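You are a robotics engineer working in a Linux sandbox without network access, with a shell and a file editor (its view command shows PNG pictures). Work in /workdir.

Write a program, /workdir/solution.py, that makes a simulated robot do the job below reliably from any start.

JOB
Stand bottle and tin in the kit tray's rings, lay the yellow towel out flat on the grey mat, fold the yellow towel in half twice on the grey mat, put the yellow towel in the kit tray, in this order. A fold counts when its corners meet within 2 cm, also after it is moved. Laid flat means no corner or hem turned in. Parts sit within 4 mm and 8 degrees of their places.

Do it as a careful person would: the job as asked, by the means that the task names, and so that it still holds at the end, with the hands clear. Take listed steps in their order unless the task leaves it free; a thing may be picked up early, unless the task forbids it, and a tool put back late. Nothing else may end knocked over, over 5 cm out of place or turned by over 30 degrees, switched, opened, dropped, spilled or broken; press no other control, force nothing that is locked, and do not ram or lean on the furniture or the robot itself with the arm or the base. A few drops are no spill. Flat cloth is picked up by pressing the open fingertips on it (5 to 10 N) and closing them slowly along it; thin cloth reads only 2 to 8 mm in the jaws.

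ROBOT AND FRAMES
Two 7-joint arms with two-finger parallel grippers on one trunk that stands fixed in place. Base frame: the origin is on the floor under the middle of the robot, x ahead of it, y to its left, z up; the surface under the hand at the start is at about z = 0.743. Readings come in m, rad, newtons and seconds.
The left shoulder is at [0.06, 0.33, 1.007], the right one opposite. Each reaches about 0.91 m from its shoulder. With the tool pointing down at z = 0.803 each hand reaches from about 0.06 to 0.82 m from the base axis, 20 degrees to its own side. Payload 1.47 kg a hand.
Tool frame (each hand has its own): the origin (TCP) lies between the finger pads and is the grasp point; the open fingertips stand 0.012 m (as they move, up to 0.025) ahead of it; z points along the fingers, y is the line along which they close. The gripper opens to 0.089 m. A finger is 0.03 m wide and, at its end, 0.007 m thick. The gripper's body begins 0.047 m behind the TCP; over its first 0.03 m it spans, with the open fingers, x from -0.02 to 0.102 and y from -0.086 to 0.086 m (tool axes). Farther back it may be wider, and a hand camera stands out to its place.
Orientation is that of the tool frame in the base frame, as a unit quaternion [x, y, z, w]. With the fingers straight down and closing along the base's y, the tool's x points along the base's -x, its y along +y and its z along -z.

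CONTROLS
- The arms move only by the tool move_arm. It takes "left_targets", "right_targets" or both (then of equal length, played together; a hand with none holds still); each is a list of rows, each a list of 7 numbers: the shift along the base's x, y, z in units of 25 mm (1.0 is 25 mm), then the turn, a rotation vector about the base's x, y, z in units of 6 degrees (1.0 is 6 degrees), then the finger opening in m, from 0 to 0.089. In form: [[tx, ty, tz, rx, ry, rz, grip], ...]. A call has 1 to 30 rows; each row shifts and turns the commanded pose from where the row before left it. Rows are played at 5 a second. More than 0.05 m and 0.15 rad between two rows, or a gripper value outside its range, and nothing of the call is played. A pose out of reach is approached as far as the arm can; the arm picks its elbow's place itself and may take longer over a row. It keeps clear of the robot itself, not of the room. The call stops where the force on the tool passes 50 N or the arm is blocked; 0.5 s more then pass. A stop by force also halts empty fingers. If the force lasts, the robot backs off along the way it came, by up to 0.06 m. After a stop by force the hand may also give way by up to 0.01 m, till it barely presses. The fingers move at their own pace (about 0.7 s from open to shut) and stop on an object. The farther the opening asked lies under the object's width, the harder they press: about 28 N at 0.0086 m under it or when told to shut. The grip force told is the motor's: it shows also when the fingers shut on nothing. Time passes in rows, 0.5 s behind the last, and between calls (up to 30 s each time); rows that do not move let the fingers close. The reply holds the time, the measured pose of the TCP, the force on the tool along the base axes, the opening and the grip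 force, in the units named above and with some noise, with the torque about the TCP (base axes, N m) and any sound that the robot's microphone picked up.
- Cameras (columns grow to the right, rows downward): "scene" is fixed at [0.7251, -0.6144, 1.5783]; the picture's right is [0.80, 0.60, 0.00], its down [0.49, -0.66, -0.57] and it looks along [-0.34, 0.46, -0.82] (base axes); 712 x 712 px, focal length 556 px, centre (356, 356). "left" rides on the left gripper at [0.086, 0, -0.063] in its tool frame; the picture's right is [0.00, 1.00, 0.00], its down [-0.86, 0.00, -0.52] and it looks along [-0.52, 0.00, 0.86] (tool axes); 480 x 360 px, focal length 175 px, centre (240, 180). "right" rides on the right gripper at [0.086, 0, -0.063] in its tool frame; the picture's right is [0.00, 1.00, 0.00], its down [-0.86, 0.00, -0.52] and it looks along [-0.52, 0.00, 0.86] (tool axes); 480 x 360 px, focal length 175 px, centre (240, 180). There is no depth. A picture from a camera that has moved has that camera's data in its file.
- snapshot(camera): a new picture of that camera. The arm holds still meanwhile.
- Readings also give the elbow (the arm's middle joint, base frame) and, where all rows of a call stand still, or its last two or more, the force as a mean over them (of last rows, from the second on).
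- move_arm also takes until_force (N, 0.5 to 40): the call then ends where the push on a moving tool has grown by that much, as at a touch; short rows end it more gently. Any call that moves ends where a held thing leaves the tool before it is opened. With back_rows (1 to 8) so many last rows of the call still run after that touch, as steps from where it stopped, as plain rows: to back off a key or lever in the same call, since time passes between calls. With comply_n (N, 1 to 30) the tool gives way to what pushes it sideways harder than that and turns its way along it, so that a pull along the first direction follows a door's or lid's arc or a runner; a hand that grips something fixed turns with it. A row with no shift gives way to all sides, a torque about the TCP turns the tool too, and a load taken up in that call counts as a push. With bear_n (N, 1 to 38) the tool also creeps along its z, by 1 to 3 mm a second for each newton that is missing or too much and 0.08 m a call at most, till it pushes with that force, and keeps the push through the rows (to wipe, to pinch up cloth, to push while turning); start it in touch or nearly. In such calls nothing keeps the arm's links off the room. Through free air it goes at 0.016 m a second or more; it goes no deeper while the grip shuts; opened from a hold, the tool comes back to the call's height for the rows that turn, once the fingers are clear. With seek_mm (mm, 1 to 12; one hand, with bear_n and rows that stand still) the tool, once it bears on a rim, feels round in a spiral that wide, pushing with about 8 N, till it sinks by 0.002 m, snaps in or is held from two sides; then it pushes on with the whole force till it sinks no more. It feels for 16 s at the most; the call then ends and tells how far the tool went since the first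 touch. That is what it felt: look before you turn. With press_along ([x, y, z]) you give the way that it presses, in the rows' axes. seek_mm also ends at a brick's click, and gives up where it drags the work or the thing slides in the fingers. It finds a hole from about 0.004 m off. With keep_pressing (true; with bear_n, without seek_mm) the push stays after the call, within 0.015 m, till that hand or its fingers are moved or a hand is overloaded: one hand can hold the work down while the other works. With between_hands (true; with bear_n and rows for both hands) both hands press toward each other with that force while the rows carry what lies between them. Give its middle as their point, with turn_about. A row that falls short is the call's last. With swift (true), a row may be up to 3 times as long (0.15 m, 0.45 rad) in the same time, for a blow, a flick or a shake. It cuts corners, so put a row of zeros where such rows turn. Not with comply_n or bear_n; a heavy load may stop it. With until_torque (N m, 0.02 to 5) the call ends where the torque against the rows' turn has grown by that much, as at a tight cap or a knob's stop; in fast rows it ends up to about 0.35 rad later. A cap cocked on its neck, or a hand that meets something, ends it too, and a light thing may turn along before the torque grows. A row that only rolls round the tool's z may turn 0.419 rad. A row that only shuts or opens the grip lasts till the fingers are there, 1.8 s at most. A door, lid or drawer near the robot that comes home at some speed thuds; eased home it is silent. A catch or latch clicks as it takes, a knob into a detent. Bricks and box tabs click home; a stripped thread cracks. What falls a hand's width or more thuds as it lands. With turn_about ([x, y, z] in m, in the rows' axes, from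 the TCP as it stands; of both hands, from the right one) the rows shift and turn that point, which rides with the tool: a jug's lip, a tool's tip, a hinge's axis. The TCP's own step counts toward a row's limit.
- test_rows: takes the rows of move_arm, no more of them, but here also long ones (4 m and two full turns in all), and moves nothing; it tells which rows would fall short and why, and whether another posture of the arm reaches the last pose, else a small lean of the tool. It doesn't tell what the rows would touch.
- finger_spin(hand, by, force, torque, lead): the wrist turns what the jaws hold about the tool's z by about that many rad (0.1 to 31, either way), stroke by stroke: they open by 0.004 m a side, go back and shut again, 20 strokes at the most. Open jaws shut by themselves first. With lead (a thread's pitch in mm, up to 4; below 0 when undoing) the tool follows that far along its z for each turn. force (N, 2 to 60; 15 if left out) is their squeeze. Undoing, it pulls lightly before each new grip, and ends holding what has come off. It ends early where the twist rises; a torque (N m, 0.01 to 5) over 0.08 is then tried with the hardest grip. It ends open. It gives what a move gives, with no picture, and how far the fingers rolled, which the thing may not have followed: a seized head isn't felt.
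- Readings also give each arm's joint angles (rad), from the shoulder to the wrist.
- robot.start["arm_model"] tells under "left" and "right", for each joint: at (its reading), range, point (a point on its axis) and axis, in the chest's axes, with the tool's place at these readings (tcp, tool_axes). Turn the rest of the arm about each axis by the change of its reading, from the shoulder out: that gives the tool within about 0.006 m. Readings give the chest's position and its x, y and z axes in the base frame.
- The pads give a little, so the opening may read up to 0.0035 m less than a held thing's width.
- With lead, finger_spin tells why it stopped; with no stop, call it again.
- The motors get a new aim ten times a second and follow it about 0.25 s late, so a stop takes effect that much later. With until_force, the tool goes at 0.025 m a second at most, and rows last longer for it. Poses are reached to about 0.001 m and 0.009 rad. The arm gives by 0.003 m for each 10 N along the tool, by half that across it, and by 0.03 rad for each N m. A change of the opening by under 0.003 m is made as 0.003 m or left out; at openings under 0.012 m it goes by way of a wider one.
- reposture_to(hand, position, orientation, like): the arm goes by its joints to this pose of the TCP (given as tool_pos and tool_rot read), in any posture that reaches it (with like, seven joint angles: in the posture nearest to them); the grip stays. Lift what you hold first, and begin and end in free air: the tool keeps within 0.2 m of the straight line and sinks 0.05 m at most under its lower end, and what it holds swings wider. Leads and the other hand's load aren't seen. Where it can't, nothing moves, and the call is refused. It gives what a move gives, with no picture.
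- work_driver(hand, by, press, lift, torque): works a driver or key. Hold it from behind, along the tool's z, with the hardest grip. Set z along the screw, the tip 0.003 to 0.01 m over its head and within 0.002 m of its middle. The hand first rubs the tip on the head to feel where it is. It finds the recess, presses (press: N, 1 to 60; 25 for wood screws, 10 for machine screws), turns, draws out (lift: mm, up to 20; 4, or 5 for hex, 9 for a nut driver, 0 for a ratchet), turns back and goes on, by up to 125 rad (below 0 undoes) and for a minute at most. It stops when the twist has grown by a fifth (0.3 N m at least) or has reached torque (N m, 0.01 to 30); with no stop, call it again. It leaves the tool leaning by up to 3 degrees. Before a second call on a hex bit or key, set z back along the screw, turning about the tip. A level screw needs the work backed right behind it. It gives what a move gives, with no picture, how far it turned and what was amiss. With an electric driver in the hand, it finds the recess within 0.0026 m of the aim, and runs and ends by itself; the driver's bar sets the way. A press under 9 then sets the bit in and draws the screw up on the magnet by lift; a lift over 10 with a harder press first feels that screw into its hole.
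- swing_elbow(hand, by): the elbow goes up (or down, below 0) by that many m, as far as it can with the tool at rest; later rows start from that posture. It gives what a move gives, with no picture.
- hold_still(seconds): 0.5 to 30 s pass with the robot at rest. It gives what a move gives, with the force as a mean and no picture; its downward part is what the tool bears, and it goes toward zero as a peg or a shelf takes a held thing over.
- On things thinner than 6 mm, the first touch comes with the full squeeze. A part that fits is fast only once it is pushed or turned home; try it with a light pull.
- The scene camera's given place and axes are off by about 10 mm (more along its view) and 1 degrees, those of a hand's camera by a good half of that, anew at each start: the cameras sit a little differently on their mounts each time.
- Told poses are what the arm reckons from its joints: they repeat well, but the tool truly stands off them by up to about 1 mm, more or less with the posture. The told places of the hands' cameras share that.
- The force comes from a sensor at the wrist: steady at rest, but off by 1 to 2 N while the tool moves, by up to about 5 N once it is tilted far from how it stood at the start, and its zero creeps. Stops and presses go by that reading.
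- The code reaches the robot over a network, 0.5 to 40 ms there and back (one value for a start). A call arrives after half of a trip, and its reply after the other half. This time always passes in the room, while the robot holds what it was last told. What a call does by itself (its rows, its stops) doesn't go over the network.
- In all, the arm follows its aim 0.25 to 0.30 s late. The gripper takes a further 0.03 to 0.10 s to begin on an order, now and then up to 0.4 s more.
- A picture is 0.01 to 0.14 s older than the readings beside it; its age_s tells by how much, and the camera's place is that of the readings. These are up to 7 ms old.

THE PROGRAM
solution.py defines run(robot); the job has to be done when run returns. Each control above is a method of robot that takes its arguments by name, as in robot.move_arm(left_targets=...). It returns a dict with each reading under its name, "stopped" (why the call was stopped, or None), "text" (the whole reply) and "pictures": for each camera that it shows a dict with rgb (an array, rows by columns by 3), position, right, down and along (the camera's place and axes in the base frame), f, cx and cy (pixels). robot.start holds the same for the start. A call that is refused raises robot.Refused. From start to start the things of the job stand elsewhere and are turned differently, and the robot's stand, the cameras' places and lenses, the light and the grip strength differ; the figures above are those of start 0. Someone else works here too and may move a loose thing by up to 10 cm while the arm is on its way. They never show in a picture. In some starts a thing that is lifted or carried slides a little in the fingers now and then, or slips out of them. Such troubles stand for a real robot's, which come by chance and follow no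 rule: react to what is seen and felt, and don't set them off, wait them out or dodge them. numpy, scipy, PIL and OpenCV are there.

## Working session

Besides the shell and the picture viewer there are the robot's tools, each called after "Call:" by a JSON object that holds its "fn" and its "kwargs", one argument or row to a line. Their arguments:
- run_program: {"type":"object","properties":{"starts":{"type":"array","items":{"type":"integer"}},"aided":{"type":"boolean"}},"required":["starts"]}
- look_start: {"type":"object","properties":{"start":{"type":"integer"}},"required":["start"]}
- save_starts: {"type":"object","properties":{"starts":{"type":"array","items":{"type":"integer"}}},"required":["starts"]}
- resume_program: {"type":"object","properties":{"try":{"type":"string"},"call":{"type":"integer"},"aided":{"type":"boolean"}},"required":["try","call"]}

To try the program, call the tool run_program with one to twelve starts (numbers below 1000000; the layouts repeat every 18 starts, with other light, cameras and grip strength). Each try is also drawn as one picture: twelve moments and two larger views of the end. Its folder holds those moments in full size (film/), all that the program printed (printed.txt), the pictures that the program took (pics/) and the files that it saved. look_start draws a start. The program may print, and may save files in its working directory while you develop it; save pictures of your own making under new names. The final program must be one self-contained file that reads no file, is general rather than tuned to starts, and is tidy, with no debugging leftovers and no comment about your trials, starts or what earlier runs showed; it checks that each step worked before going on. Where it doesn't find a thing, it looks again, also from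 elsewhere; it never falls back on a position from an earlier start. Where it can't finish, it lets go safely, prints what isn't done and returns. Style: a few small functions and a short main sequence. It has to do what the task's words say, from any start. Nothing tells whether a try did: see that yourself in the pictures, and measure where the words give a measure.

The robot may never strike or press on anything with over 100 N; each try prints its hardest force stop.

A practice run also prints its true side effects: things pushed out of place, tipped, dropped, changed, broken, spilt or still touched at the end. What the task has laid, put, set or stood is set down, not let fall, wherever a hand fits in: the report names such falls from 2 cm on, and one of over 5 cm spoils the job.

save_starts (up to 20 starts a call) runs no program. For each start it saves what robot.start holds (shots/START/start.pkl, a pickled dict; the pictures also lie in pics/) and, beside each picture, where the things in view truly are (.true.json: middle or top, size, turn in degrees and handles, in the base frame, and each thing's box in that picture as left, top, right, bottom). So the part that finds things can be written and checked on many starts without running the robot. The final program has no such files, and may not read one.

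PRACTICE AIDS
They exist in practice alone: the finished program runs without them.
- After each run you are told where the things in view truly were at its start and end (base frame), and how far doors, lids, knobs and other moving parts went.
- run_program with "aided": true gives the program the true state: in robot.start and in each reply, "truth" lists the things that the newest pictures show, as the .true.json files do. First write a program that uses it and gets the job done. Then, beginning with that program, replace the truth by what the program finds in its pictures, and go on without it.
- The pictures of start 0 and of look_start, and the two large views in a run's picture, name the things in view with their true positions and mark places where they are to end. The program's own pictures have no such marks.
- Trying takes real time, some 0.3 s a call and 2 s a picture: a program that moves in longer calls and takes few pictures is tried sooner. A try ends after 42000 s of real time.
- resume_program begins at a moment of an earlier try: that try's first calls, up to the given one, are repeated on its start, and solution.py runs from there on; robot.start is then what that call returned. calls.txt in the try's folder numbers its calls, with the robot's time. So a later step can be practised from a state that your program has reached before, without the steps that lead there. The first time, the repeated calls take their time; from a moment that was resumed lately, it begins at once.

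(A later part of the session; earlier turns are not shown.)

```bash
cd /workdir && cat src/c_things.py; cat dev/mk.sh dev/p4.py dev/dbg.py dev/final.py dev/sl.sh
```

```text
# ---------------------------------------------------------------- the table

class Table:
    """Where the mat and the tray are. Places on the mat are given ahead of and left of its middle."""

    def __init__(self, mat):
        self.middle, self.turn = mat[:2], mat[2]
        self.axes = heading([self.turn, self.turn + 90])
        self.tray, self.obstacles = None, None

    def at(self, ahead, left):
        return self.middle + self.axes @ [ahead, left]

    def local(self, xy):
        return (np.asarray(xy) - self.middle) @ self.axes

    def in_tray(self, ahead, left):
        return self.tray[:2] + heading([self.tray[2], self.tray[2] + 90]) @ [ahead, left]


def survey(rig):
    """Finds the mat, and uses its edges to correct the poses of both hands' cameras."""
    for x, y in ((0.56, 0.25), (0.48, 0.2), (0.66, 0.2)):
        views = [rig.look_from(h, [x, y * SIDE[h], 1.17], -30) for h in HANDS]
        mat = find_mat(views)
        if mat is not None:
            break
    else:
        raise Trouble("the mat was not found")
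    for hand, other in (HANDS, HANDS[::-1]):
        rig.park(other)
        side = SIDE[hand]
        views.append(rig.look_from(hand, [mat[0] - 0.03, mat[1] + 0.04 * side, 1.10], -20))
        for yaw in (90, 180, 270):
            rig.go(hand, pose([mat[0], mat[1] + 0.05 * side, 0.92], yaw * side, 0))
            views.append(rig.look(hand))
    return Table(calibrate(views, mat))


def locate_tray(rig, table):
    rig.park("left")
    for ahead, left in ((-0.03, -0.3), (0.07, -0.3), (-0.07, -0.38), (0.0, -0.2)):
        table.tray = find_tray(rig.look_from("right", [*table.at(ahead, left), 1.13]))
        if table.tray is not None:
            log("tray", table.tray, tray_truth(rig))
            return
    raise Trouble("the tray was not found")


# ---------------------------------------------------------------- bottle and tin

def distance(hand, xy):
    return np.linalg.norm(np.asarray(xy) - SHOULDER[hand][:2])


def hand_for(xy):
    return "right" if distance("right", xy) < max(0.70, distance("left", xy) - 0.05) else "left"


def outward(hand, xy):
    """The yaw at which the hand's camera points away from its shoulder."""
    return 180 * SIDE[hand] + bearing(xy - SHOULDER[hand][:2])


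def grasp_for(hand, *places):
    """The yaw and pitch with which the hand reaches all these places."""
    far = max(places, key=lambda xy: distance(hand, xy))
    pitch = -np.interp(distance(hand, far), [0.68, 0.75, 0.80, 0.84, 0.87], [0, 15, 30, 45, 62])
    return (outward(hand, far), pitch) if pitch < -4 else (180 * SIDE[hand], 0)


def holding(xy, z, grasp, grip=None):
    """The waypoint at which the front of the pads is at that place and height."""
    return pose(np.array([*xy, z]) - turned(*grasp).apply([0, 0, 0.012]), *grasp, 0, grip)


def obstacles_in(view, table, thing):
    """Places taken up by the towel and by the other of the two things."""
    plan = Plan([0.6, 0.15], 0.9, 0.01)
    places = [plan.xy[has(yellowness, view.colours(plan.xy, 0.75))], [[9.0, 9.0]]]
    other = TIN if thing is BOTTLE else BOTTLE
    place = find_thing(view, table, other)
    if place is not None:
        margin = other.width / 2 + (0.06 if other is BOTTLE else 0)
        places += [place + margin * heading(np.arange(0, 360, 20)).T, [place]]
    return np.concatenate(places)


def locate(rig, table, thing, near):
    """Looks for a thing, first where it is expected and then all over the table, and last from straight above.
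    Gives the hand for it, its place, and the way to its top if it lies."""
    around = ((0.15, 0.3), (0.15, 0.1), (0.05, 0.45), (0, 0), (0.1, -0.3), (-0.05, 0.2), (-0.05, -0.4), (0.2, -0.5))
    for eye in [near] + [table.at(*place) for place in around]:
        hand = hand_for(eye)
        rig.park(OTHER[hand])
        view = rig.look_from(hand, [*eye, 1.14], -30)
        place, table.obstacles = find_thing(view, table, thing), obstacles_in(view, table, thing)
        for _ in range(4):
            if place is None:
                break
            hand = hand_for(place)
            yaw, pitch = grasp_for(hand, place)
            rig.park(OTHER[hand])
            rig.fly(hand, rig.eye_pose(hand, [*place, 1.0], yaw, min(pitch, -12)))
            view = rig.look(hand)
            last, place = place, find_thing(view, table, thing)
            if place is not None and np.linalg.norm(place - last) < 0.012:
                lying = thing.lying(view, table, place)
                log("located", thing.name, hand, place, lying, true_place(rig, thing))
                return hand, *(lying or (place, None))
    raise Trouble(f"the {thing.name} was not found")


def holds(rig, hand, thing):
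    return -0.0045 < rig.gap(hand) - thing.width < 0.0015 and rig.now[hand + "_finger_force"] > 8


def pick(rig, hand, thing, place, z, grasp, opening=OPEN):
    """Comes down on a thing, feeling for what may be in the way, and grips it; True if it is held."""
    rig.fly(hand, holding(place, z + 0.09, grasp, opening))
    if rig.go(hand, holding(place, z, grasp), until_force=5):
        rig.go(hand, pose(grip=thing.width + 0.008), pose(grip=thing.width - 0.013), pose())
        log("  gripped", rig.gap(hand), true_place(rig, thing))
        if holds(rig, hand, thing):
            return True
    rig.go(hand, pose(grip=OPEN), pose())
    rig.rise(hand)
    return False


def carry(rig, hand, thing, places, z, grasp):
    """Takes the held thing through these places at one height; True if it is still held."""
    rig.go(hand, pose([None, None, holding(places[0], z, grasp)[2]]), *[holding(xy, z, grasp) for xy in places], step=0.025)
    log("  carried", holds(rig, hand, thing), true_place(rig, thing))
    return holds(rig, hand, thing)


def lower(rig, hand, xy, z, grasp):
    """Lowers the held thing till it bears; True if it came down to that height."""
    target = holding(xy, z, grasp)
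    rig.go(hand, target - [0, 0, 0.007, 0, 0, 0, 0], until_force=4, step=0.005)
    log("  lowered", rig.pos(hand) - target[:3])
    return rig.pos(hand)[2] - target[2] < 0.007


def let_go(rig, hand, thing):
    rig.go(hand, pose(grip=thing.width + 0.012), pose(), pose(rig.pos(hand) + [0, 0, 0.07]), step=0.02)
    rig.go(hand, pose([None, None, 0.96], grip=OPEN))


def detour(hand, start, goal, obstacles):
    """A place to pass on the way that keeps clear of the obstacles, and the clearance then left."""
    grid = Plan((start + goal) / 2, 0.6, 0.03).xy.reshape(-1, 2)
    vias = np.array([xy for xy in grid if distance(hand, xy) <= max(distance(hand, start), distance(hand, goal))])
    shares = np.linspace(0.1, 1, 10)[:, None]
    ways = np.concatenate([end + shares * (vias[:, None] - end) for end in (start, goal)], 1)
    room = KDTree(obstacles).query(ways)[0].min(1)
    length = np.linalg.norm(vias - start, axis=1) + np.linalg.norm(vias - goal, axis=1)
    best = np.argmin(length + 20 * np.maximum(0.06 - room, 0))
    return vias[best], room[best]


def move_to(rig, table, hand, thing, place, spot):
    """Moves a standing thing to a spot. Where a finger finds no room beside it, the hand turns across."""
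    yaw, pitch = grasp_for(hand, place, spot)
    via, room = detour(hand, place, spot, table.obstacles)
    foot = MAT_Z + 0.025 if hand == "left" and room > 0.035 else CLEAR_Z
    for grasp in ((yaw, pitch), (yaw + 90, 0))[:2 if hand == "right" and pitch == 0 else 1]:
        if pick(rig, hand, thing, place, MAT_Z + thing.hold, grasp):
            if carry(rig, hand, thing, [via, spot], foot + thing.hold, grasp):
                lower(rig, hand, spot, MAT_Z + thing.hold, grasp)
            return let_go(rig, hand, thing)


def stand_up(rig, table, hand, thing, place, top):
    """Takes a lying thing with the camera over its top and tips it upright on the mat. That needs the right hand,
    leaning toward that top; otherwise the thing is only laid where this hand can take it so."""
    ahead = outward(hand, place)
    yaw = ahead + np.clip(nearest_turn(bearing(top) + 180 - ahead, 0), -168, 168)
    pitches = (25, 0, -20, -40) if hand == "right" else (0, -20, 25, -40)
    pitch = next((p for p in pitches if reaches(hand, [*place, 0.8], turned(yaw, p))), 25)
    spot, last_yaw, tip = (TIN.spot, -100, 90) if (hand, pitch) == ("right", 25) else (thing.spot, 90, 0)
    spot = table.at(*spot)

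    def tipped(xy, lowest, yaw, angle):
        return xy, lowest + heading(angle) @ [thing.width / 2, thing.hold], (yaw, pitch - angle)

    if pick(rig, hand, thing, *tipped(place, MAT_Z, yaw, 0), thing.width + 0.022):
        path = ((place, CLEAR_Z, yaw, 0), ((place + spot) / 2, CLEAR_Z, ahead, tip * 0.3),
                (spot, CLEAR_Z, last_yaw, tip * 0.6), (spot, MAT_Z + 0.02, last_yaw, tip))
        rig.go(hand, *[holding(*tipped(*point)) for point in path], step=0.025, turn=6)
        log("  tipped", tip, pitch, true_place(rig, thing))
        if holds(rig, hand, thing):
            lower(rig, hand, *tipped(spot, MAT_Z - 0.004, last_yaw, tip))
        let_go(rig, hand, thing)


def fetch(rig, table, thing, near, leeway):
    """Sees to it that a thing stands on the mat, in the right hand's reach and near its spot; gives its exact place."""
    spot = table.at(*thing.spot)
    for _ in range(12):
        hand, place, top = locate(rig, table, thing, near)
        off, handy = np.linalg.norm(place - spot), distance("right", place) < 0.69 and abs(table.local(place)).max() < 0.15
        if top is not None:
            stand_up(rig, table, hand, thing, place, top)
        elif off < 0.035 or off < leeway and handy and KDTree(table.obstacles).query(place)[0] > 0.06:
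            return place
        else:
            move_to(rig, table, hand, thing, place, spot)
        near = rig.pos(hand)[:2]
    raise Trouble(f"the {thing.name} could not be brought to the mat")


def in_jaws(view, thing, rig):
    """Where the held thing's colour shows between the right hand's fingers."""
    rows, columns = np.indices(view.rgb.shape[:2])
    column, row = view.pixels(rig.pos("right"))
    return has(thing.tone, view.rgb) & (abs(columns - column) < 50) & (abs(rows - row + 15) < 75)


def seat(rig, thing, ring, grasp):
    """Lowers the held thing into its ring, and feels round for the opening if it bears on the rim; True if it went in."""
    if lower(rig, "right", ring, TRAY_Z + thing.hold, grasp):
        return True
    if holds(rig, "right", thing):
        rig.go("right", pose(), pose(), bear_n=6, seek_mm=4)
        log("  sought", true_place(rig, thing), tray_truth(rig))
    return rig.pos("right")[2] < TRAY_Z + thing.hold + 0.019


def insert(rig, table, thing, place):
    """Carries a thing from its place to its ring and lowers it in. If it slides in the fingers, or the ring is not
    there, or it does not go in, it is taken back. True if it went in."""
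    grasp, high, ring = (-180, 0), CLEAR_Z + thing.hold, table.in_tray(*thing.ring)
    if not pick(rig, "right", thing, place, MAT_Z + thing.hold, grasp):
        return False
    gripped, entered = in_jaws(rig.look("right"), thing, rig), False
    outlook = ring + [0.018, 0] - turned(*grasp).apply(rig.camera["right"].mount)[:2]
    via, _ = detour("right", place, outlook, table.obstacles)
    if carry(rig, "right", thing, [via, outlook], high, grasp):
        view = rig.look("right")
        ring, now = find_ring(view, thing, ring), in_jaws(view, thing, rig)
        slid = sum(np.sum(a & ~ndimage.binary_dilation(b, iterations=2)) for a, b in ((gripped, now), (now, gripped)))
        log("  slid", slid, gripped.sum())
        if ring is not None and slid < 40 + 0.06 * gripped.sum() and carry(rig, "right", thing, [ring], high, grasp):
            entered = seat(rig, thing, ring, grasp)
    if not entered and holds(rig, "right", thing) and carry(rig, "right", thing, [via, place], high, grasp):
        lower(rig, "right", place, MAT_Z + thing.hold, grasp)
    let_go(rig, "right", thing)
    return entered


def stand_in_ring(rig, table, thing, near):
    for _ in range(12):
        locate_tray(rig, table)
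        entered = insert(rig, table, thing, fetch(rig, table, thing, near, MAT_SIZE))
        near = rig.pos("right")[:2]
        if entered:
            _, place, top = locate(rig, table, thing, near)
            locate_tray(rig, table)
            if top is None and np.linalg.norm(place - table.in_tray(*thing.ring)) < 0.01:
                return
    raise Trouble(f"the {thing.name} is not in its ring")


def stand_in_rings(rig, table):
    """The tall bottle is moved out of the way first and put in last, so that it is never in the hand's way."""
    stock = np.array([0.68, 0.22])
    waiting = fetch(rig, table, BOTTLE, stock, 0)
    stand_in_ring(rig, table, TIN, stock)
    stand_in_ring(rig, table, BOTTLE, waiting)
#!/bin/bash
# mk.sh pN: dev build with the options of dev/pN.py
cd /workdir; (cat src/[a-y]_*.py dev/dbg.py; python3 dev/plan.py $1) > solution.py; python3 -m py_compile solution.py; date
BASE=dict(limit=900)
BY_START={36:dict(fail="fold_along"),37:dict(fail="drag_to_tray"),40:dict(fail="fold_along")}


LOG = open("log.txt", "w")


def fmt(a):
    if isinstance(a, str): return a
    if isinstance(a, (list, tuple)): return "[" + " ".join(fmt(x) for x in a) + "]"
    if isinstance(a, np.ndarray): return fmt(a.tolist())
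    if isinstance(a, (float, np.floating)): return f"{a:.4f}".rstrip("0").replace("0.", ".") if abs(a) < 1 else f"{a:.3f}".rstrip("0") if abs(a) < 2 else f"{a:.1f}"
    return str(a)


def log(*a):
    print(*[fmt(x) for x in a], file=LOG, flush=True)


def note(rig):
    s = rig.now
    if s["time_s"] > OPT.get("limit", 1000) and not OPT.get("over"):
        OPT["over"] = 1; raise Trouble("the watchdog ended it")
    if s["time_s"] > OPT.get("limit", 1000) + 40: raise RuntimeError("watchdog")
    for l in s["text"].split("\n"):
        if "out of reach" in l: log("   !!", s["time_s"], l[:10], l[l.find(": row"):][:130])
    if s["stopped"] and "as much as was asked" not in s["stopped"]: log("   !! stop", s["time_s"], s["stopped"][:150])


def truth(rig, name):
    if "truth" not in rig.robot.start: return None
    for cam in ("scene", "right", "left"):
        for t in rig.robot.snapshot(camera=cam).get("truth", []):
            if name in t["name"]: return t


def true_place(rig, thing):
    ts = [t for t in rig.now.get("truth", []) if thing.name in t["name"]]
    t = truth(rig, thing.name)
    return t and ["true", t["centre"][:2], t["foot_top_z"][0], t["tilt"]]


def show(rig, tag="", hands=HANDS):
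    s = rig.now
    log(tag, "t", s["time_s"], *[f"| {h[0]} {fmt(s[h+'_tool_pos'])} F{fmt(s[h+'_wrist_force'])} gap {s[h+'_finger_gap']} {s[h+'_finger_force']}" for h in hands])


def mark(rig, tag):
    t = truth(rig, "yellow towel")
    if not t: return log("@", tag, rig.now["time_s"])
    c = np.array(t["own_corners"])
    pairs = " ".join(f"{i}{j}:{int(1000 * np.linalg.norm(c[i] - c[j]))}" for i in range(4) for j in range(i) if np.linalg.norm(c[i] - c[j]) < 0.1)
    log("@", tag, rig.now["time_s"], c, t["lies_open"], t["top_z"], pairs)


def pick_options(robot, **choices):
    rng = np.random.default_rng(int(abs(robot.start["left_tool_pos"][0] * 1e4 + robot.start["right_tool_pos"][1] * 1e7)) + SALT)
    for k, v in choices.items():
        o = v[rng.integers(len(v))]
        OPT.update(o if isinstance(o, dict) else {k: o})
    log("OPT", OPT)


OPT = {}
SALT = 0


def tray_truth(rig):
    t = truth(rig, "kit tray")
    return t and [t.get("top", t.get("centre")), t.get("yaw")]


def assign(robot, plan):
    """options by start, from a list of (left_tool_pos of the start, options)"""
    OPT.update(next((p[1] for p in plan if np.abs(np.array(p[0]) - [*robot.start["left_tool_pos"], *robot.start["right_tool_pos"]]).max() < 0.0006), BASE))
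    log("OPT", OPT)


def dev_start(robot):
    if "BY_POSE" in globals() and BY_POSE: assign(robot, BY_POSE)
    else: OPT.update(BASE)
    if OPT.get("things_only"): globals()["pack_towel"] = lambda rig, table: None


def dev_prepare(rig, table):
    """practice only: lays a thing on its side"""
    log("mat", table.middle, table.turn, tray_truth(rig))
    if OPT.get("lay"):
        name, spot, yaw, hand = OPT["lay"]
        thing = BOTTLE if name == "bottle" else TIN
        place = fetch(rig, table, BOTTLE, np.array([0.68, 0.22]), 0)
        if thing is TIN: place = fetch(rig, table, TIN, np.array([0.68, 0.22]), 0)
        rig.park(OTHER[hand])
        a = outward(hand, place)
        p0 = 10 if thing is TIN else 0
        if pick(rig, hand, thing, place, MAT_Z + thing.hold, (a if thing is BOTTLE else -100, p0)):
            g = (yaw, -55)
            rig.go(hand, holding(place, 0.85, (rig.state(hand)[3], 0)), holding(table.at(*spot), 0.85, (yaw, 0)), holding(table.at(*spot), 0.84, g))
            lower(rig, hand, table.at(*spot), MAT_Z + 0.02, g)
            rig.go(hand, pose(grip=OPEN), pose(), pose(), pose()); rig.rise(hand)
            log("LAID", true_place(rig, thing))
        if thing is TIN:
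            stand_in_ring(rig, table, TIN, table.at(*spot)); globals()["stand_in_rings"] = lambda r, t: stand_in_ring(r, t, BOTTLE, t.at(*BOTTLE.spot))
"""builds the final solution.py: src without the debug lines"""
import glob,re,sys
out=[]
for f in sorted(glob.glob('/workdir/src/[a-y]_*.py')):
    text=open(f).read().rstrip('\n')+'\n\n\n'
    out+=[l for l in text.split('\n')[:-1] if not (re.match(r'\s*(log|mark|note)\(',l) or l.endswith('#D'))]
s='\n'.join(out).rstrip('\n').replace('Refused as e:','Refused:')+'\n'
open(sys.argv[1] if len(sys.argv)>1 else '/workdir/solution.py','w').write(s)
print([w for w in ('OPT','log(','mark(','truth','true_place') if w in s], len(s.split('\n')))
#!/bin/bash
# short towel logs: sl.sh run starts...
r=$1; shift
for s in "$@"; do echo "== $s $(grep -o "'script': '[a-zA-Z]*'" /workdir/runs/${r}_start$s/log.txt)"; sed -n '/^@ seen/,$p' /workdir/runs/${r}_start$s/log.txt | grep -v "^taut\|^@ laid\|^STROKE\|^IRON\|^tray" | sed -E 's/^refused.*/REF/; s/.*would meet the other arm.*/MEET/; s/.*held thing left.*/LEFT/; s/.*arm is stretched.*/FAR/; s/^(SHAKE|LAY) .* (\S+)$/\1 \2/; s/^flat\? //; s/^pinch //; s/\[\[(left|right) (\S+)\]\]/\2/; s/^again .* (\S+)$/a\1/; s/^sheet \[\[.*\]\]/sheet/' > /tmp/log.txt; /workdir/dev/lg.sh /tmp | cut -c1-${W:-330}; done
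```

```bash
cd /workdir && for s in 43 44 39; do echo == $s; grep -A1 "^@ seen" runs/089_start$s/log.txt | grep -v "^--" | cut -c1-260 | head -24; done; cat dev/plan.py; ls runs | tail -20
```

```text
== 43
@ seen 204.3 [[.367 .412 .746] [.408 .316 .741] [.297 .175 .746] [.462 .195 .741]] .28 .809 
flat? [.2603 .1745 .1386 .1017] .03 [.0143 .0154 .0047 .0013] [-.093 .259] -13.6
@ seen 267.1 [[.413 .158 .744] [.414 -.134 .751] [.651 -.132 .744] [.66 .156 .744]] .9 .757 
flat? [.293 .274 .2998 .2697] .0064 [.0064 .0048 .0019 .0007] [.0511 .0024] -.4066
@ seen 292.1 [[.359 .156 .744] [.359 -.14 .748] [.652 -.138 .744] [.656 .154 .744]] 1. .748 
flat? [.2984 .298 .2996 .298] .0087 [.0035 .0087 .003 .0017] [.013 .0005] .1137
@ seen 317.4 [[.342 .172 .744] [.348 -.125 .747] [.636 -.121 .744] [.639 .166 .744]] 1. .75 
flat? [.3004 .2932 .2949 .2968] .0094 [.0041 .0094 .002 .0025] [-.0025 .0149] -.5847
@ seen 341.2 [[.325 .19 .743] [.33 -.106 .747] [.618 -.103 .744] [.622 .182 .744]] .98 .751 
flat? [.2972 .296 .293 .2961] .0103 [.0047 .0103 .002 .0003] [-.02 .0328] -.7785
@ seen 364.8 [[.352 .173 .744] [.346 -.12 .747] [.629 -.14 .744] [.645 .154 .744]] .97 .755 
flat? [.296 .2864 .295 .2962] .007 [.0027 .0033 .0046 .0035] [-.0007 .0125] -3.5
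@ seen 422.3 [[.332 .157 .744] [.35 -.136 .744] [.535 -.154 .744] [.547 .141 .744]] .84 .758 
flat? [.2985 .2369 .3003 .2511] .0054 [.0004 .003 .0035 .0019] [-.0599 -.0065] -2.5
@ seen 450.5 [[.38 .157 .744] [.382 -.138 .744] [.645 -.143 .744] [.644 .15 .744]] .93 .758 
flat? [.3021 .2741 .293 .2742] .0078 [.0078 .0032 .0025 .0043] [.021 .0011] -.6785
@ seen 518.9 [[.43 .17 .744] [.419 -.125 .744] [.639 -.146 .745] [.634 .141 .744]] .84 .766 
flat? [.3004 .2569 .2951 .2563] .0132 [.0075 .0132 .0072 .0045] [.0541 .0101] -2.4
@ seen 544.9 [[.341 .154 .744] [.34 -.138 .744] [.637 -.147 .744] [.634 .149 .744]] 1. .751 
flat? [.2952 .2985 .3014 .2892] .0053 [.003 .0053 .0051 .0024] [-.006 -.0006] -.4295
@ seen 628.5 [[.383 .132 .744] [.39 -.128 .746] [.39 -.142 .745] [.413 .142 .749]] .46 .77 21:14 30:32
flat? [.2863 .1471 .2766 .1369] .0094 [.007 .0007 .0024 .006] [-.0359 -.0018] 2.4
@ seen 688.4 [[.323 .152 .744] [.303 -.127 .741] [.561 -.163 .744] [.579 .134 .744]] .88 .767 
flat? [.2931 .2542 .3007 .2706] .0102 [.0029 .008 .0048 .0003] [-.0518 -.0118] -2.9
== 44
@ seen 198.3 [[.356 .321 .744] [.374 .238 .741] [.232 .171 .74] [.422 .088 .746]] .3 .797 10:84
flat? [.2431 .232 .1194 .0944] .0501 [.0395 .0042 .0033 .0051] [-.0824 .2218] -28.2
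@ seen 249.1 [[.527 -.183 .744] [.524 .078 .749] [.254 .099 .747] [.284 -.182 .744]] .84 .775 
flat? [.2755 .2633 .2623 .2853] .0091 [.0008 .0006 .0063 .0007] [-.0539 -.0035] .0895
@ seen 272.8 [[.59 -.184 .744] [.534 .072 .744] [.271 .09 .744] [.296 -.203 .744]] .96 .757 
flat? [.2949 .2944 .2918 .2941] .0347 [.0029 .0017 .0347 .005] [-.0182 -.0004] 4.1
@ seen 324.6 [[.604 .107 .744] [.373 .093 .756] [.363 -.193 .744] [.605 -.189 .744]] .92 .757 
flat? [.2962 .2733 .3 .2702] .0123 [.0042 .0001 .0016 .0123] [.0511 -.001] .399
@ seen 349.6 [[.602 .106 .744] [.321 .093 .754] [.309 -.192 .744] [.604 -.19 .744]] 1. .754 
flat? [.2961 .2951 .3004 .2918] .0086 [.0027 .0056 .0023 .0086] [.0119 .0001] .4122
@ seen 372.2 [[.607 .091 .744] [.336 .077 .752] [.328 -.208 .744] [.624 -.206 .744]] .98 .76 
flat? [.2988 .3009 .3004 .2904] .014 [.0034 .0059 .0072 .014] [.0264 -.0144] .1067
@ seen 395.1 [[.616 .08 .745] [.346 .067 .752] [.341 -.217 .744] [.635 -.215 .741]] 1. .762 
flat? [.2986 .2993 .2995 .2895] .0142 [.0031 .0083 .0041 .0142] [.0372 -.0245] .1007
@ seen 418.4 [[.607 .085 .744] [.323 .083 .752] [.303 -.197 .744] [.6 -.212 .744]] .99 .752 
flat? [.2921 .2977 .3014 .2995] .0115 [.0011 .0054 .0039 .0115] [.0115 -.013] -2.5
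@ seen 442.9 [[.615 .07 .744] [.338 .068 .752] [.322 -.217 .744] [.616 -.225 .744]] 1. .756 
flat? [.2999 .2968 .2984 .2953] .0135 [.0028 .0045 .0059 .0135] [.0249 -.0283] -1.537
@ seen 494.5 [[.528 -.197 .744] [.52 .085 .754] [.282 .103 .744] [.284 -.192 .744]] .9 .757 
flat? [.2998 .2715 .2967 .2679] .0114 [.0024 .0053 .0114 .0009] [-.049 -.0042] -.585
@ seen 517.2 [[.585 -.192 .744] [.573 .088 .752] [.315 .102 .744] [.319 -.193 .744]] .96 .752 
flat? [.2993 .2821 .2957 .2853] .0126 [.0062 .001 .0126 .0018] [-.0032 -.0007] .3645
@ seen 568.1 [[.605 .091 .744] [.378 .035 .764] [.407 -.066 .744] [.371 -.007 .748]] .31 .765 31:45 32:69
flat? [.139 .3195 .153 .2087] .0527 [.006 .0527 .0066 .0296] [.0327 .0943] 12.7
== 39
@ seen 184.2 [[.512 .303 .741] [.544 .19 .741] [.454 .096 .741] [.655 .164 .741]] .31 .801 
flat? [.2534 .1334 .1443 .17] .0374 [.0215 .0002 .0374 .0045] [-.032 .3035] -15.1
@ seen 251.5 [[.536 .013 .744] [.53 -.282 .744] [.741 -.29 .745] [.756 .006 .746]] .85 .76 
flat? [.3001 .2555 .2982 .257] .0076 [.0058 .002 .0011 .0037] [.0632 .0037] -2.4
@ seen 276.9 [[.449 .003 .744] [.454 -.29 .744] [.743 -.286 .745] [.746 .005 .744]] .99 .755 
flat? [.2948 .2876 .3016 .3004] .0073 [.0033 .0037 .0062 .0012] [.0041 .0007] .5487
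@ seen 328.9 [[.437 .003 .744] [.434 -.295 .745] [.676 -.291 .744] [.679 .001 .744]] .92 .758 
flat? [.3004 .2719 .2954 .2715] .0054 [.0012 .0054 .0038 .0003] [-.0505 -.0011] .4717
@ seen 356.2 [[.441 .001 .744] [.434 -.296 .744] [.732 -.292 .744] [.727 -.004 .744]] .98 .756 
flat? [.3018 .3028 .2974 .2597] .0234 [.0052 .0042 .0029 .0011] [-.0172 -.0023] .6008
@ seen 414.4 [[.681 .002 .744] [.428 .004 .744] [.432 -.293 .744] [.678 -.294 .745]] .92 .76 
flat? [.2975 .2722 .2985 .2732] .0046 [.0017 .0039 .0039 .001] [-.0496 -.0011] -.1118
@ seen 440.2 [[.711 . .744] [.427 -.002 .744] [.43 -.296 .744] [.72 -.291 .745]] .97 .758 
flat? [.3019 .29 .296 .2718] .0076 [.0033 .0028 .0021 .0006] [-.023 -.0026] .8254
@ seen 490.3 [[.781 . .743] [.513 .006 .744] [.514 -.29 .744] [.756 -.289 .744]] .91 .767 
flat? [.2983 .2758 .3 .2701] .0069 [.0043 .0018 .0024 .0028] [.0534 .0016] .1837
@ seen 515.4 [[.754 .002 .744] [.458 .005 .744] [.458 -.291 .744] [.757 -.292 .744]] 1. .749 
flat? [.2977 .2991 .2996 .299] .0052 [.0022 .0032 .0052 .0036] [.0121 .0017] -.1691
import sys,pickle
exec(open(f'/workdir/dev/{sys.argv[1]}.py').read())
out=[]
for i,o in BY_START.items():
    s=pickle.load(open(f'/workdir/shots/{i}/start.pkl','rb')); out.append(([*s['left_tool_pos'],*s['right_tool_pos']],{**BASE,**o}))
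print("BASE =",BASE); print("BY_POSE =",out)
084_start28
085_start28
086_start28
087_start35
089_start36
089_start37
089_start39
089_start40
089_start42
089_start43
089_start44
089_start45
089_start48
089_start49
089_start50
089_start53
090_start44
091_start44
092_start44
093_start44
```

```bash
cd /workdir && cat > dev/p5.py <<'E'
BASE=dict(limit=1000)
BY_START={}
E
sed -i 's/draw_to_middle(rig, *T, *s2, *-f)/draw_along(rig,T,s2,-f,.17)/' dev/t_mock.py; grep -n "draw_" dev/t_mock.py; dev/mk.sh p5; cp solution.py sol_094.py; cp -r src src_094
```

```text
23:        m.poly=(np.array([f*.055,0]),np.array([.13,.149])); s2=Sheet(see_towel(rig,T,T.middle)[1]); worst.clear(); draw_along(rig,T,s2,-f,.17); chk('stroke')
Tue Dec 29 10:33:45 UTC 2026
```

Call:
{"fn": "run_program", "kwargs": {
  "starts": [54,55,56,57,58,59,60,61,62,63,64,65],
  "aided": true
}}

```text
start 54: the program ran to its end; ended at 459 s after 311 calls; force stops 0; side effects: none; picture: runs/094_start54/film.png
truly, at the start (base frame, m): polish bottle middle [0.681, 0.111, 0.801], turned -45.0 degrees; wax tin middle [0.585, 0.234, 0.76], turned -76.0 degrees; yellow towel middle [0.304, 0.205, 0.758], its own corners [[0.215, 0.309, 0.759], [0.288, 0.253, 0.741], [0.276, 0.049, 0.744], [0.428, 0.167, 0.741]], 32% lying open; grey mat top [0.395, -0.095, 0.743], turned -90.0 degrees; kit tray top [0.348, -0.413, 0.744], turned -90.0 degrees; kit tray middle [0.381, -0.413, 0.757], turned -90.0 degrees
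truly, at the end (base frame, m): polish bottle middle [0.494, -0.455, 0.805], turned -43.0 degrees; wax tin middle [0.492, -0.353, 0.764], turned -76.0 degrees; yellow towel middle [0.347, -0.407, 0.748], its own corners [[0.275, -0.337, 0.749], [0.283, -0.338, 0.745], [0.281, -0.336, 0.746], [0.277, -0.334, 0.748]], 27% lying open; grey mat top [0.395, -0.095, 0.743], turned -90.0 degrees; kit tray top [0.347, -0.411, 0.744], turned -89.0 degrees; kit tray middle [0.38, -0.411, 0.757], turned -89.0 degrees

start 55: the program ran to its end; ended at 412 s after 299 calls; force stops 0; side effects: none; picture: runs/094_start55/film.png
truly, at the start (base frame, m): polish bottle middle [0.513, 0.303, 0.801], turned 86.0 degrees; wax tin middle [0.767, 0.144, 0.76], turned -64.0 degrees; yellow towel middle [0.395, 0.305, 0.756], its own corners [[0.326, 0.399, 0.751], [0.398, 0.33, 0.741], [0.296, 0.213, 0.741], [0.468, 0.221, 0.741]], 26% lying open; grey mat top [0.445, -0.045, 0.743], turned -90.0 degrees; kit tray top [0.398, -0.363, 0.744], turned -90.0 degrees; kit tray middle [0.431, -0.363, 0.757], turned -90.0 degrees
truly, at the end (base frame, m): polish bottle middle [0.54, -0.397, 0.805], turned 87.0 degrees; wax tin middle [0.537, -0.297, 0.764], turned -57.0 degrees; yellow towel middle [0.396, -0.351, 0.748], its own corners [[0.326, -0.278, 0.749], [0.331, -0.284, 0.745], [0.327, -0.28, 0.746], [0.328, -0.278, 0.748]], 26% lying open; grey mat top [0.445, -0.045, 0.743], turned -90.0 degrees; kit tray top [0.394, -0.357, 0.744], turned -88.0 degrees; kit tray middle [0.426, -0.357, 0.757], turned -88.0 degrees

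start 56: the program ran to its end; ended at 632 s after 436 calls; force stops 0; side effects: none; picture: runs/094_start56/film.png
truly, at the start (base frame, m): polish bottle middle [0.691, 0.237, 0.801], turned 76.0 degrees; wax tin middle [0.814, 0.286, 0.76], turned 43.0 degrees; yellow towel middle [0.453, 0.32, 0.755], its own corners [[0.361, 0.393, 0.741], [0.436, 0.34, 0.741], [0.409, 0.173, 0.764], [0.578, 0.328, 0.745]], 35% lying open; grey mat top [0.545, 0.005, 0.743], turned -90.0 degrees; kit tray top [0.498, -0.313, 0.744], turned -90.0 degrees; kit tray middle [0.531, -0.313, 0.757], turned -90.0 degrees
truly, at the end (base frame, m): polish bottle middle [0.645, -0.357, 0.805], turned -66.0 degrees; wax tin middle [0.643, -0.257, 0.764], turned 34.0 degrees; yellow towel middle [0.499, -0.306, 0.748], its own corners [[0.431, -0.234, 0.748], [0.43, -0.239, 0.745], [0.429, -0.236, 0.746], [0.432, -0.233, 0.747]], 27% lying open; grey mat top [0.545, 0.005, 0.743], turned -90.0 degrees; kit tray top [0.498, -0.313, 0.744], turned -90.0 degrees; kit tray middle [0.531, -0.313, 0.757], turned -90.0 degrees

start 57: the program ran to its end; ended at 675 s after 448 calls; force stops 0; side effects: none; picture: runs/094_start57/film.png
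truly, at the start (base frame, m): polish bottle middle [0.846, -0.016, 0.801], turned 137.0 degrees; wax tin middle [0.715, 0.279, 0.76], turned -62.0 degrees; yellow towel middle [0.551, 0.187, 0.758], its own corners [[0.512, 0.303, 0.741], [0.544, 0.19, 0.741], [0.454, 0.096, 0.741], [0.655, 0.164, 0.741]], 31% lying open; grey mat top [0.595, -0.145, 0.743], turned -90.0 degrees; kit tray top [0.548, -0.463, 0.744], turned -90.0 degrees; kit tray middle [0.581, -0.463, 0.757], turned -90.0 degrees
truly, at the end (base frame, m): polish bottle middle [0.694, -0.509, 0.805], turned 138.0 degrees; wax tin middle [0.694, -0.409, 0.764], turned -62.0 degrees; yellow towel middle [0.548, -0.456, 0.748], its own corners [[0.476, -0.384, 0.749], [0.48, -0.389, 0.745], [0.48, -0.384, 0.746], [0.479, -0.386, 0.748]], 26% lying open; grey mat top [0.595, -0.145, 0.743], turned -90.0 degrees; kit tray top [0.548, -0.463, 0.744], turned -90.0 degrees; kit tray middle [0.581, -0.463, 0.757], turned -90.0 degrees

start 58: the program ran to its end; ended at 1020 s after 615 calls; force stops 0; side effects: none; picture: runs/094_start58/film.png
truly, at the start (base frame, m): polish bottle middle [0.745, 0.207, 0.801], turned 35.0 degrees; wax tin middle [0.651, 0.274, 0.76], turned -24.0 degrees; yellow towel middle [0.459, 0.233, 0.76], its own corners [[0.39, 0.332, 0.745], [0.451, 0.253, 0.741], [0.365, 0.117, 0.745], [0.566, 0.243, 0.741]], 32% lying open; grey mat top [0.545, -0.045, 0.743], turned -90.0 degrees; kit tray top [0.498, -0.363, 0.744], turned -90.0 degrees; kit tray middle [0.531, -0.363, 0.757], turned -90.0 degrees
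truly, at the end (base frame, m): polish bottle middle [0.645, -0.408, 0.805], turned 34.0 degrees; wax tin middle [0.644, -0.308, 0.764], turned -23.0 degrees; yellow towel middle [0.484, -0.045, 0.745], its own corners [[0.383, 0.104, 0.744], [0.379, -0.192, 0.747], [0.625, -0.194, 0.744], [0.626, 0.099, 0.744]], 92% lying open; grey mat top [0.545, -0.045, 0.743], turned -90.0 degrees; kit tray top [0.498, -0.363, 0.744], turned -90.0 degrees; kit tray middle [0.531, -0.363, 0.757], turned -90.0 degrees
Stopped, as the watchdog ended it: the towel is not spread, folded and packed

start 59: the program ran to its end; ended at 902 s after 547 calls; force stops 0; side effects: none; picture: runs/094_start59/film.png
truly, at the start (base frame, m): polish bottle middle [0.609, 0.13, 0.801], turned -66.0 degrees; wax tin middle [0.717, 0.163, 0.76], turned -120.0 degrees; yellow towel middle [0.346, 0.161, 0.757], its own corners [[0.287, 0.253, 0.748], [0.345, 0.186, 0.741], [0.261, 0.137, 0.741], [0.45, 0.163, 0.742]], 26% lying open; grey mat top [0.395, -0.095, 0.743], turned -90.0 degrees; kit tray top [0.348, -0.413, 0.744], turned -90.0 degrees; kit tray middle [0.381, -0.413, 0.757], turned -90.0 degrees
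truly, at the end (base frame, m): polish bottle middle [0.488, -0.454, 0.805], turned -68.0 degrees; wax tin middle [0.489, -0.355, 0.764], turned -120.0 degrees; yellow towel middle [0.342, -0.406, 0.748], its own corners [[0.274, -0.334, 0.749], [0.276, -0.336, 0.745], [0.276, -0.333, 0.746], [0.276, -0.331, 0.748]], 27% lying open; grey mat top [0.395, -0.095, 0.743], turned -90.0 degrees; kit tray top [0.343, -0.411, 0.744], turned -90.0 degrees; kit tray middle [0.376, -0.411, 0.757], turned -90.0 degrees

start 60: the program ran to its end; ended at 1012 s after 650 calls; force stops 0; side effects: none; picture: runs/094_start60/film.png
truly, at the start (base frame, m): polish bottle middle [0.773, 0.082, 0.801], turned -170.0 degrees; wax tin middle [0.69, 0.185, 0.76], turned 98.0 degrees; yellow towel middle [0.523, 0.149, 0.757], its own corners [[0.465, 0.263, 0.752], [0.515, 0.179, 0.741], [0.451, 0.023, 0.778], [0.638, 0.136, 0.741]], 32% lying open; grey mat top [0.595, -0.145, 0.743], turned -90.0 degrees; kit tray top [0.548, -0.463, 0.744], turned -90.0 degrees; kit tray middle [0.581, -0.463, 0.757], turned -90.0 degrees
truly, at the end (base frame, m): polish bottle middle [0.695, -0.507, 0.805], turned 47.0 degrees; wax tin middle [0.693, -0.407, 0.764], turned 95.0 degrees; yellow towel middle [0.559, -0.145, 0.746], its own corners [[0.492, -0.291, 0.762], [0.499, -0.287, 0.749], [0.493, -0.002, 0.749], [0.497, -0.01, 0.761]], 51% lying open; grey mat top [0.595, -0.145, 0.743], turned -90.0 degrees; kit tray top [0.548, -0.463, 0.744], turned -90.0 degrees; kit tray middle [0.581, -0.463, 0.757], turned -90.0 degrees
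Stopped, as the watchdog ended it: the towel is not spread, folded and packed

start 61: the program ran to its end; ended at 365 s after 275 calls; force stops 0; side effects: none; picture: runs/094_start61/film.png
truly, at the start (base frame, m): polish bottle middle [0.748, 0.154, 0.801], turned 49.0 degrees; wax tin middle [0.687, 0.246, 0.76], turned 42.0 degrees; yellow towel middle [0.399, 0.289, 0.759], its own corners [[0.367, 0.412, 0.746], [0.408, 0.316, 0.741], [0.297, 0.175, 0.746], [0.462, 0.195, 0.741]], 28% lying open; grey mat top [0.495, 0.005, 0.743], turned -90.0 degrees; kit tray top [0.448, -0.313, 0.744], turned -90.0 degrees; kit tray middle [0.481, -0.313, 0.757], turned -90.0 degrees
truly, at the end (base frame, m): polish bottle middle [0.595, -0.358, 0.805], turned 49.0 degrees; wax tin middle [0.594, -0.259, 0.764], turned 42.0 degrees; yellow towel middle [0.448, -0.31, 0.748], its own corners [[0.377, -0.239, 0.753], [0.378, -0.245, 0.745], [0.377, -0.239, 0.746], [0.381, -0.238, 0.752]], 24% lying open; grey mat top [0.495, 0.005, 0.743], turned -90.0 degrees; kit tray top [0.448, -0.313, 0.744], turned -90.0 degrees; kit tray middle [0.481, -0.313, 0.757], turned -90.0 degrees

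start 62: the program ran to its end; ended at 545 s after 363 calls; force stops 0; side effects: none; picture: runs/094_start62/film.png
truly, at the start (base frame, m): polish bottle middle [0.78, 0.053, 0.801], turned -105.0 degrees; wax tin middle [0.73, 0.181, 0.76], turned 85.0 degrees; yellow towel middle [0.362, 0.205, 0.757], its own corners [[0.356, 0.321, 0.744], [0.374, 0.238, 0.741], [0.232, 0.171, 0.74], [0.422, 0.088, 0.746]], 30% lying open; grey mat top [0.445, -0.045, 0.743], turned -90.0 degrees; kit tray top [0.398, -0.363, 0.744], turned -90.0 degrees; kit tray middle [0.431, -0.363, 0.757], turned -90.0 degrees
truly, at the end (base frame, m): polish bottle middle [0.545, -0.408, 0.805], turned -105.0 degrees; wax tin middle [0.543, -0.307, 0.764], turned 83.0 degrees; yellow towel middle [0.397, -0.358, 0.748], its own corners [[0.329, -0.286, 0.747], [0.33, -0.285, 0.755], [0.327, -0.287, 0.755], [0.331, -0.29, 0.745]], 27% lying open; grey mat top [0.445, -0.045, 0.743], turned -90.0 degrees; kit tray top [0.398, -0.363, 0.744], turned -90.0 degrees; kit tray middle [0.431, -0.363, 0.757], turned -90.0 degrees

start 63: the program ran to its end; ended at 1021 s after 598 calls; force stops 0; side effects: none; picture: runs/094_start63/film.png
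truly, at the start (base frame, m): polish bottle middle [0.6, 0.387, 0.801], turned -93.0 degrees; wax tin middle [0.655, 0.301, 0.76], turned -116.0 degrees; yellow towel middle [0.461, 0.377, 0.756], its own corners [[0.405, 0.49, 0.752], [0.448, 0.403, 0.741], [0.35, 0.267, 0.741], [0.557, 0.338, 0.742]], 34% lying open; grey mat top [0.495, 0.055, 0.743], turned -90.0 degrees; kit tray top [0.448, -0.263, 0.744], turned -90.0 degrees; kit tray middle [0.48, -0.263, 0.757], turned -90.0 degrees
truly, at the end (base frame, m): polish bottle middle [0.594, -0.309, 0.805], turned -93.0 degrees; wax tin middle [0.594, -0.209, 0.764], turned -117.0 degrees; yellow towel middle [0.504, -0.064, 0.755], its own corners [[0.44, -0.123, 0.763], [0.66, -0.092, 0.746], [0.434, -0.14, 0.742], [0.465, 0.008, 0.744]], 38% lying open; grey mat top [0.495, 0.055, 0.743], turned -90.0 degrees; kit tray top [0.448, -0.263, 0.744], turned -90.0 degrees; kit tray middle [0.481, -0.263, 0.757], turned -90.0 degrees
Stopped, as the watchdog ended it: the towel is not spread, folded and packed

start 64: the program ran to its end; ended at 389 s after 283 calls; force stops 0; side effects: none; picture: runs/094_start64/film.png
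truly, at the start (base frame, m): polish bottle middle [0.806, 0.181, 0.801], turned 40.0 degrees; wax tin middle [0.611, 0.387, 0.76], turned -168.0 degrees; yellow towel middle [0.473, 0.28, 0.757], its own corners [[0.391, 0.377, 0.746], [0.456, 0.328, 0.744], [0.424, 0.145, 0.777], [0.585, 0.224, 0.741]], 32% lying open; grey mat top [0.545, -0.045, 0.743], turned -90.0 degrees; kit tray top [0.498, -0.363, 0.744], turned -90.0 degrees; kit tray middle [0.53, -0.363, 0.757], turned -90.0 degrees
truly, at the end (base frame, m): polish bottle middle [0.643, -0.409, 0.805], turned 40.0 degrees; wax tin middle [0.644, -0.308, 0.764], turned -169.0 degrees; yellow towel middle [0.498, -0.359, 0.747], its own corners [[0.428, -0.287, 0.75], [0.431, -0.291, 0.745], [0.432, -0.291, 0.747], [0.428, -0.287, 0.748]], 26% lying open; grey mat top [0.545, -0.045, 0.743], turned -90.0 degrees; kit tray top [0.498, -0.363, 0.744], turned -90.0 degrees; kit tray middle [0.531, -0.363, 0.757], turned -90.0 degrees

start 65: the program ran to its end; ended at 526 s after 361 calls; force stops 0; side effects: none; picture: runs/094_start65/film.png
truly, at the start (base frame, m): polish bottle middle [0.707, 0.098, 0.801], turned -65.0 degrees; wax tin middle [0.605, 0.294, 0.76], turned 21.0 degrees; yellow towel middle [0.345, 0.244, 0.758], its own corners [[0.263, 0.33, 0.745], [0.341, 0.282, 0.741], [0.25, 0.152, 0.761], [0.445, 0.175, 0.743]], 29% lying open; grey mat top [0.445, -0.045, 0.743], turned -90.0 degrees; kit tray top [0.398, -0.363, 0.744], turned -90.0 degrees; kit tray middle [0.431, -0.363, 0.757], turned -90.0 degrees
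truly, at the end (base frame, m): polish bottle middle [0.545, -0.407, 0.805], turned -65.0 degrees; wax tin middle [0.543, -0.309, 0.764], turned 19.0 degrees; yellow towel middle [0.398, -0.356, 0.748], its own corners [[0.329, -0.287, 0.746], [0.329, -0.285, 0.748], [0.328, -0.287, 0.75], [0.33, -0.288, 0.745]], 26% lying open; grey mat top [0.445, -0.045, 0.743], turned -90.0 degrees; kit tray top [0.398, -0.363, 0.744], turned -90.0 degrees; kit tray middle [0.431, -0.363, 0.757], turned -90.0 degrees
```

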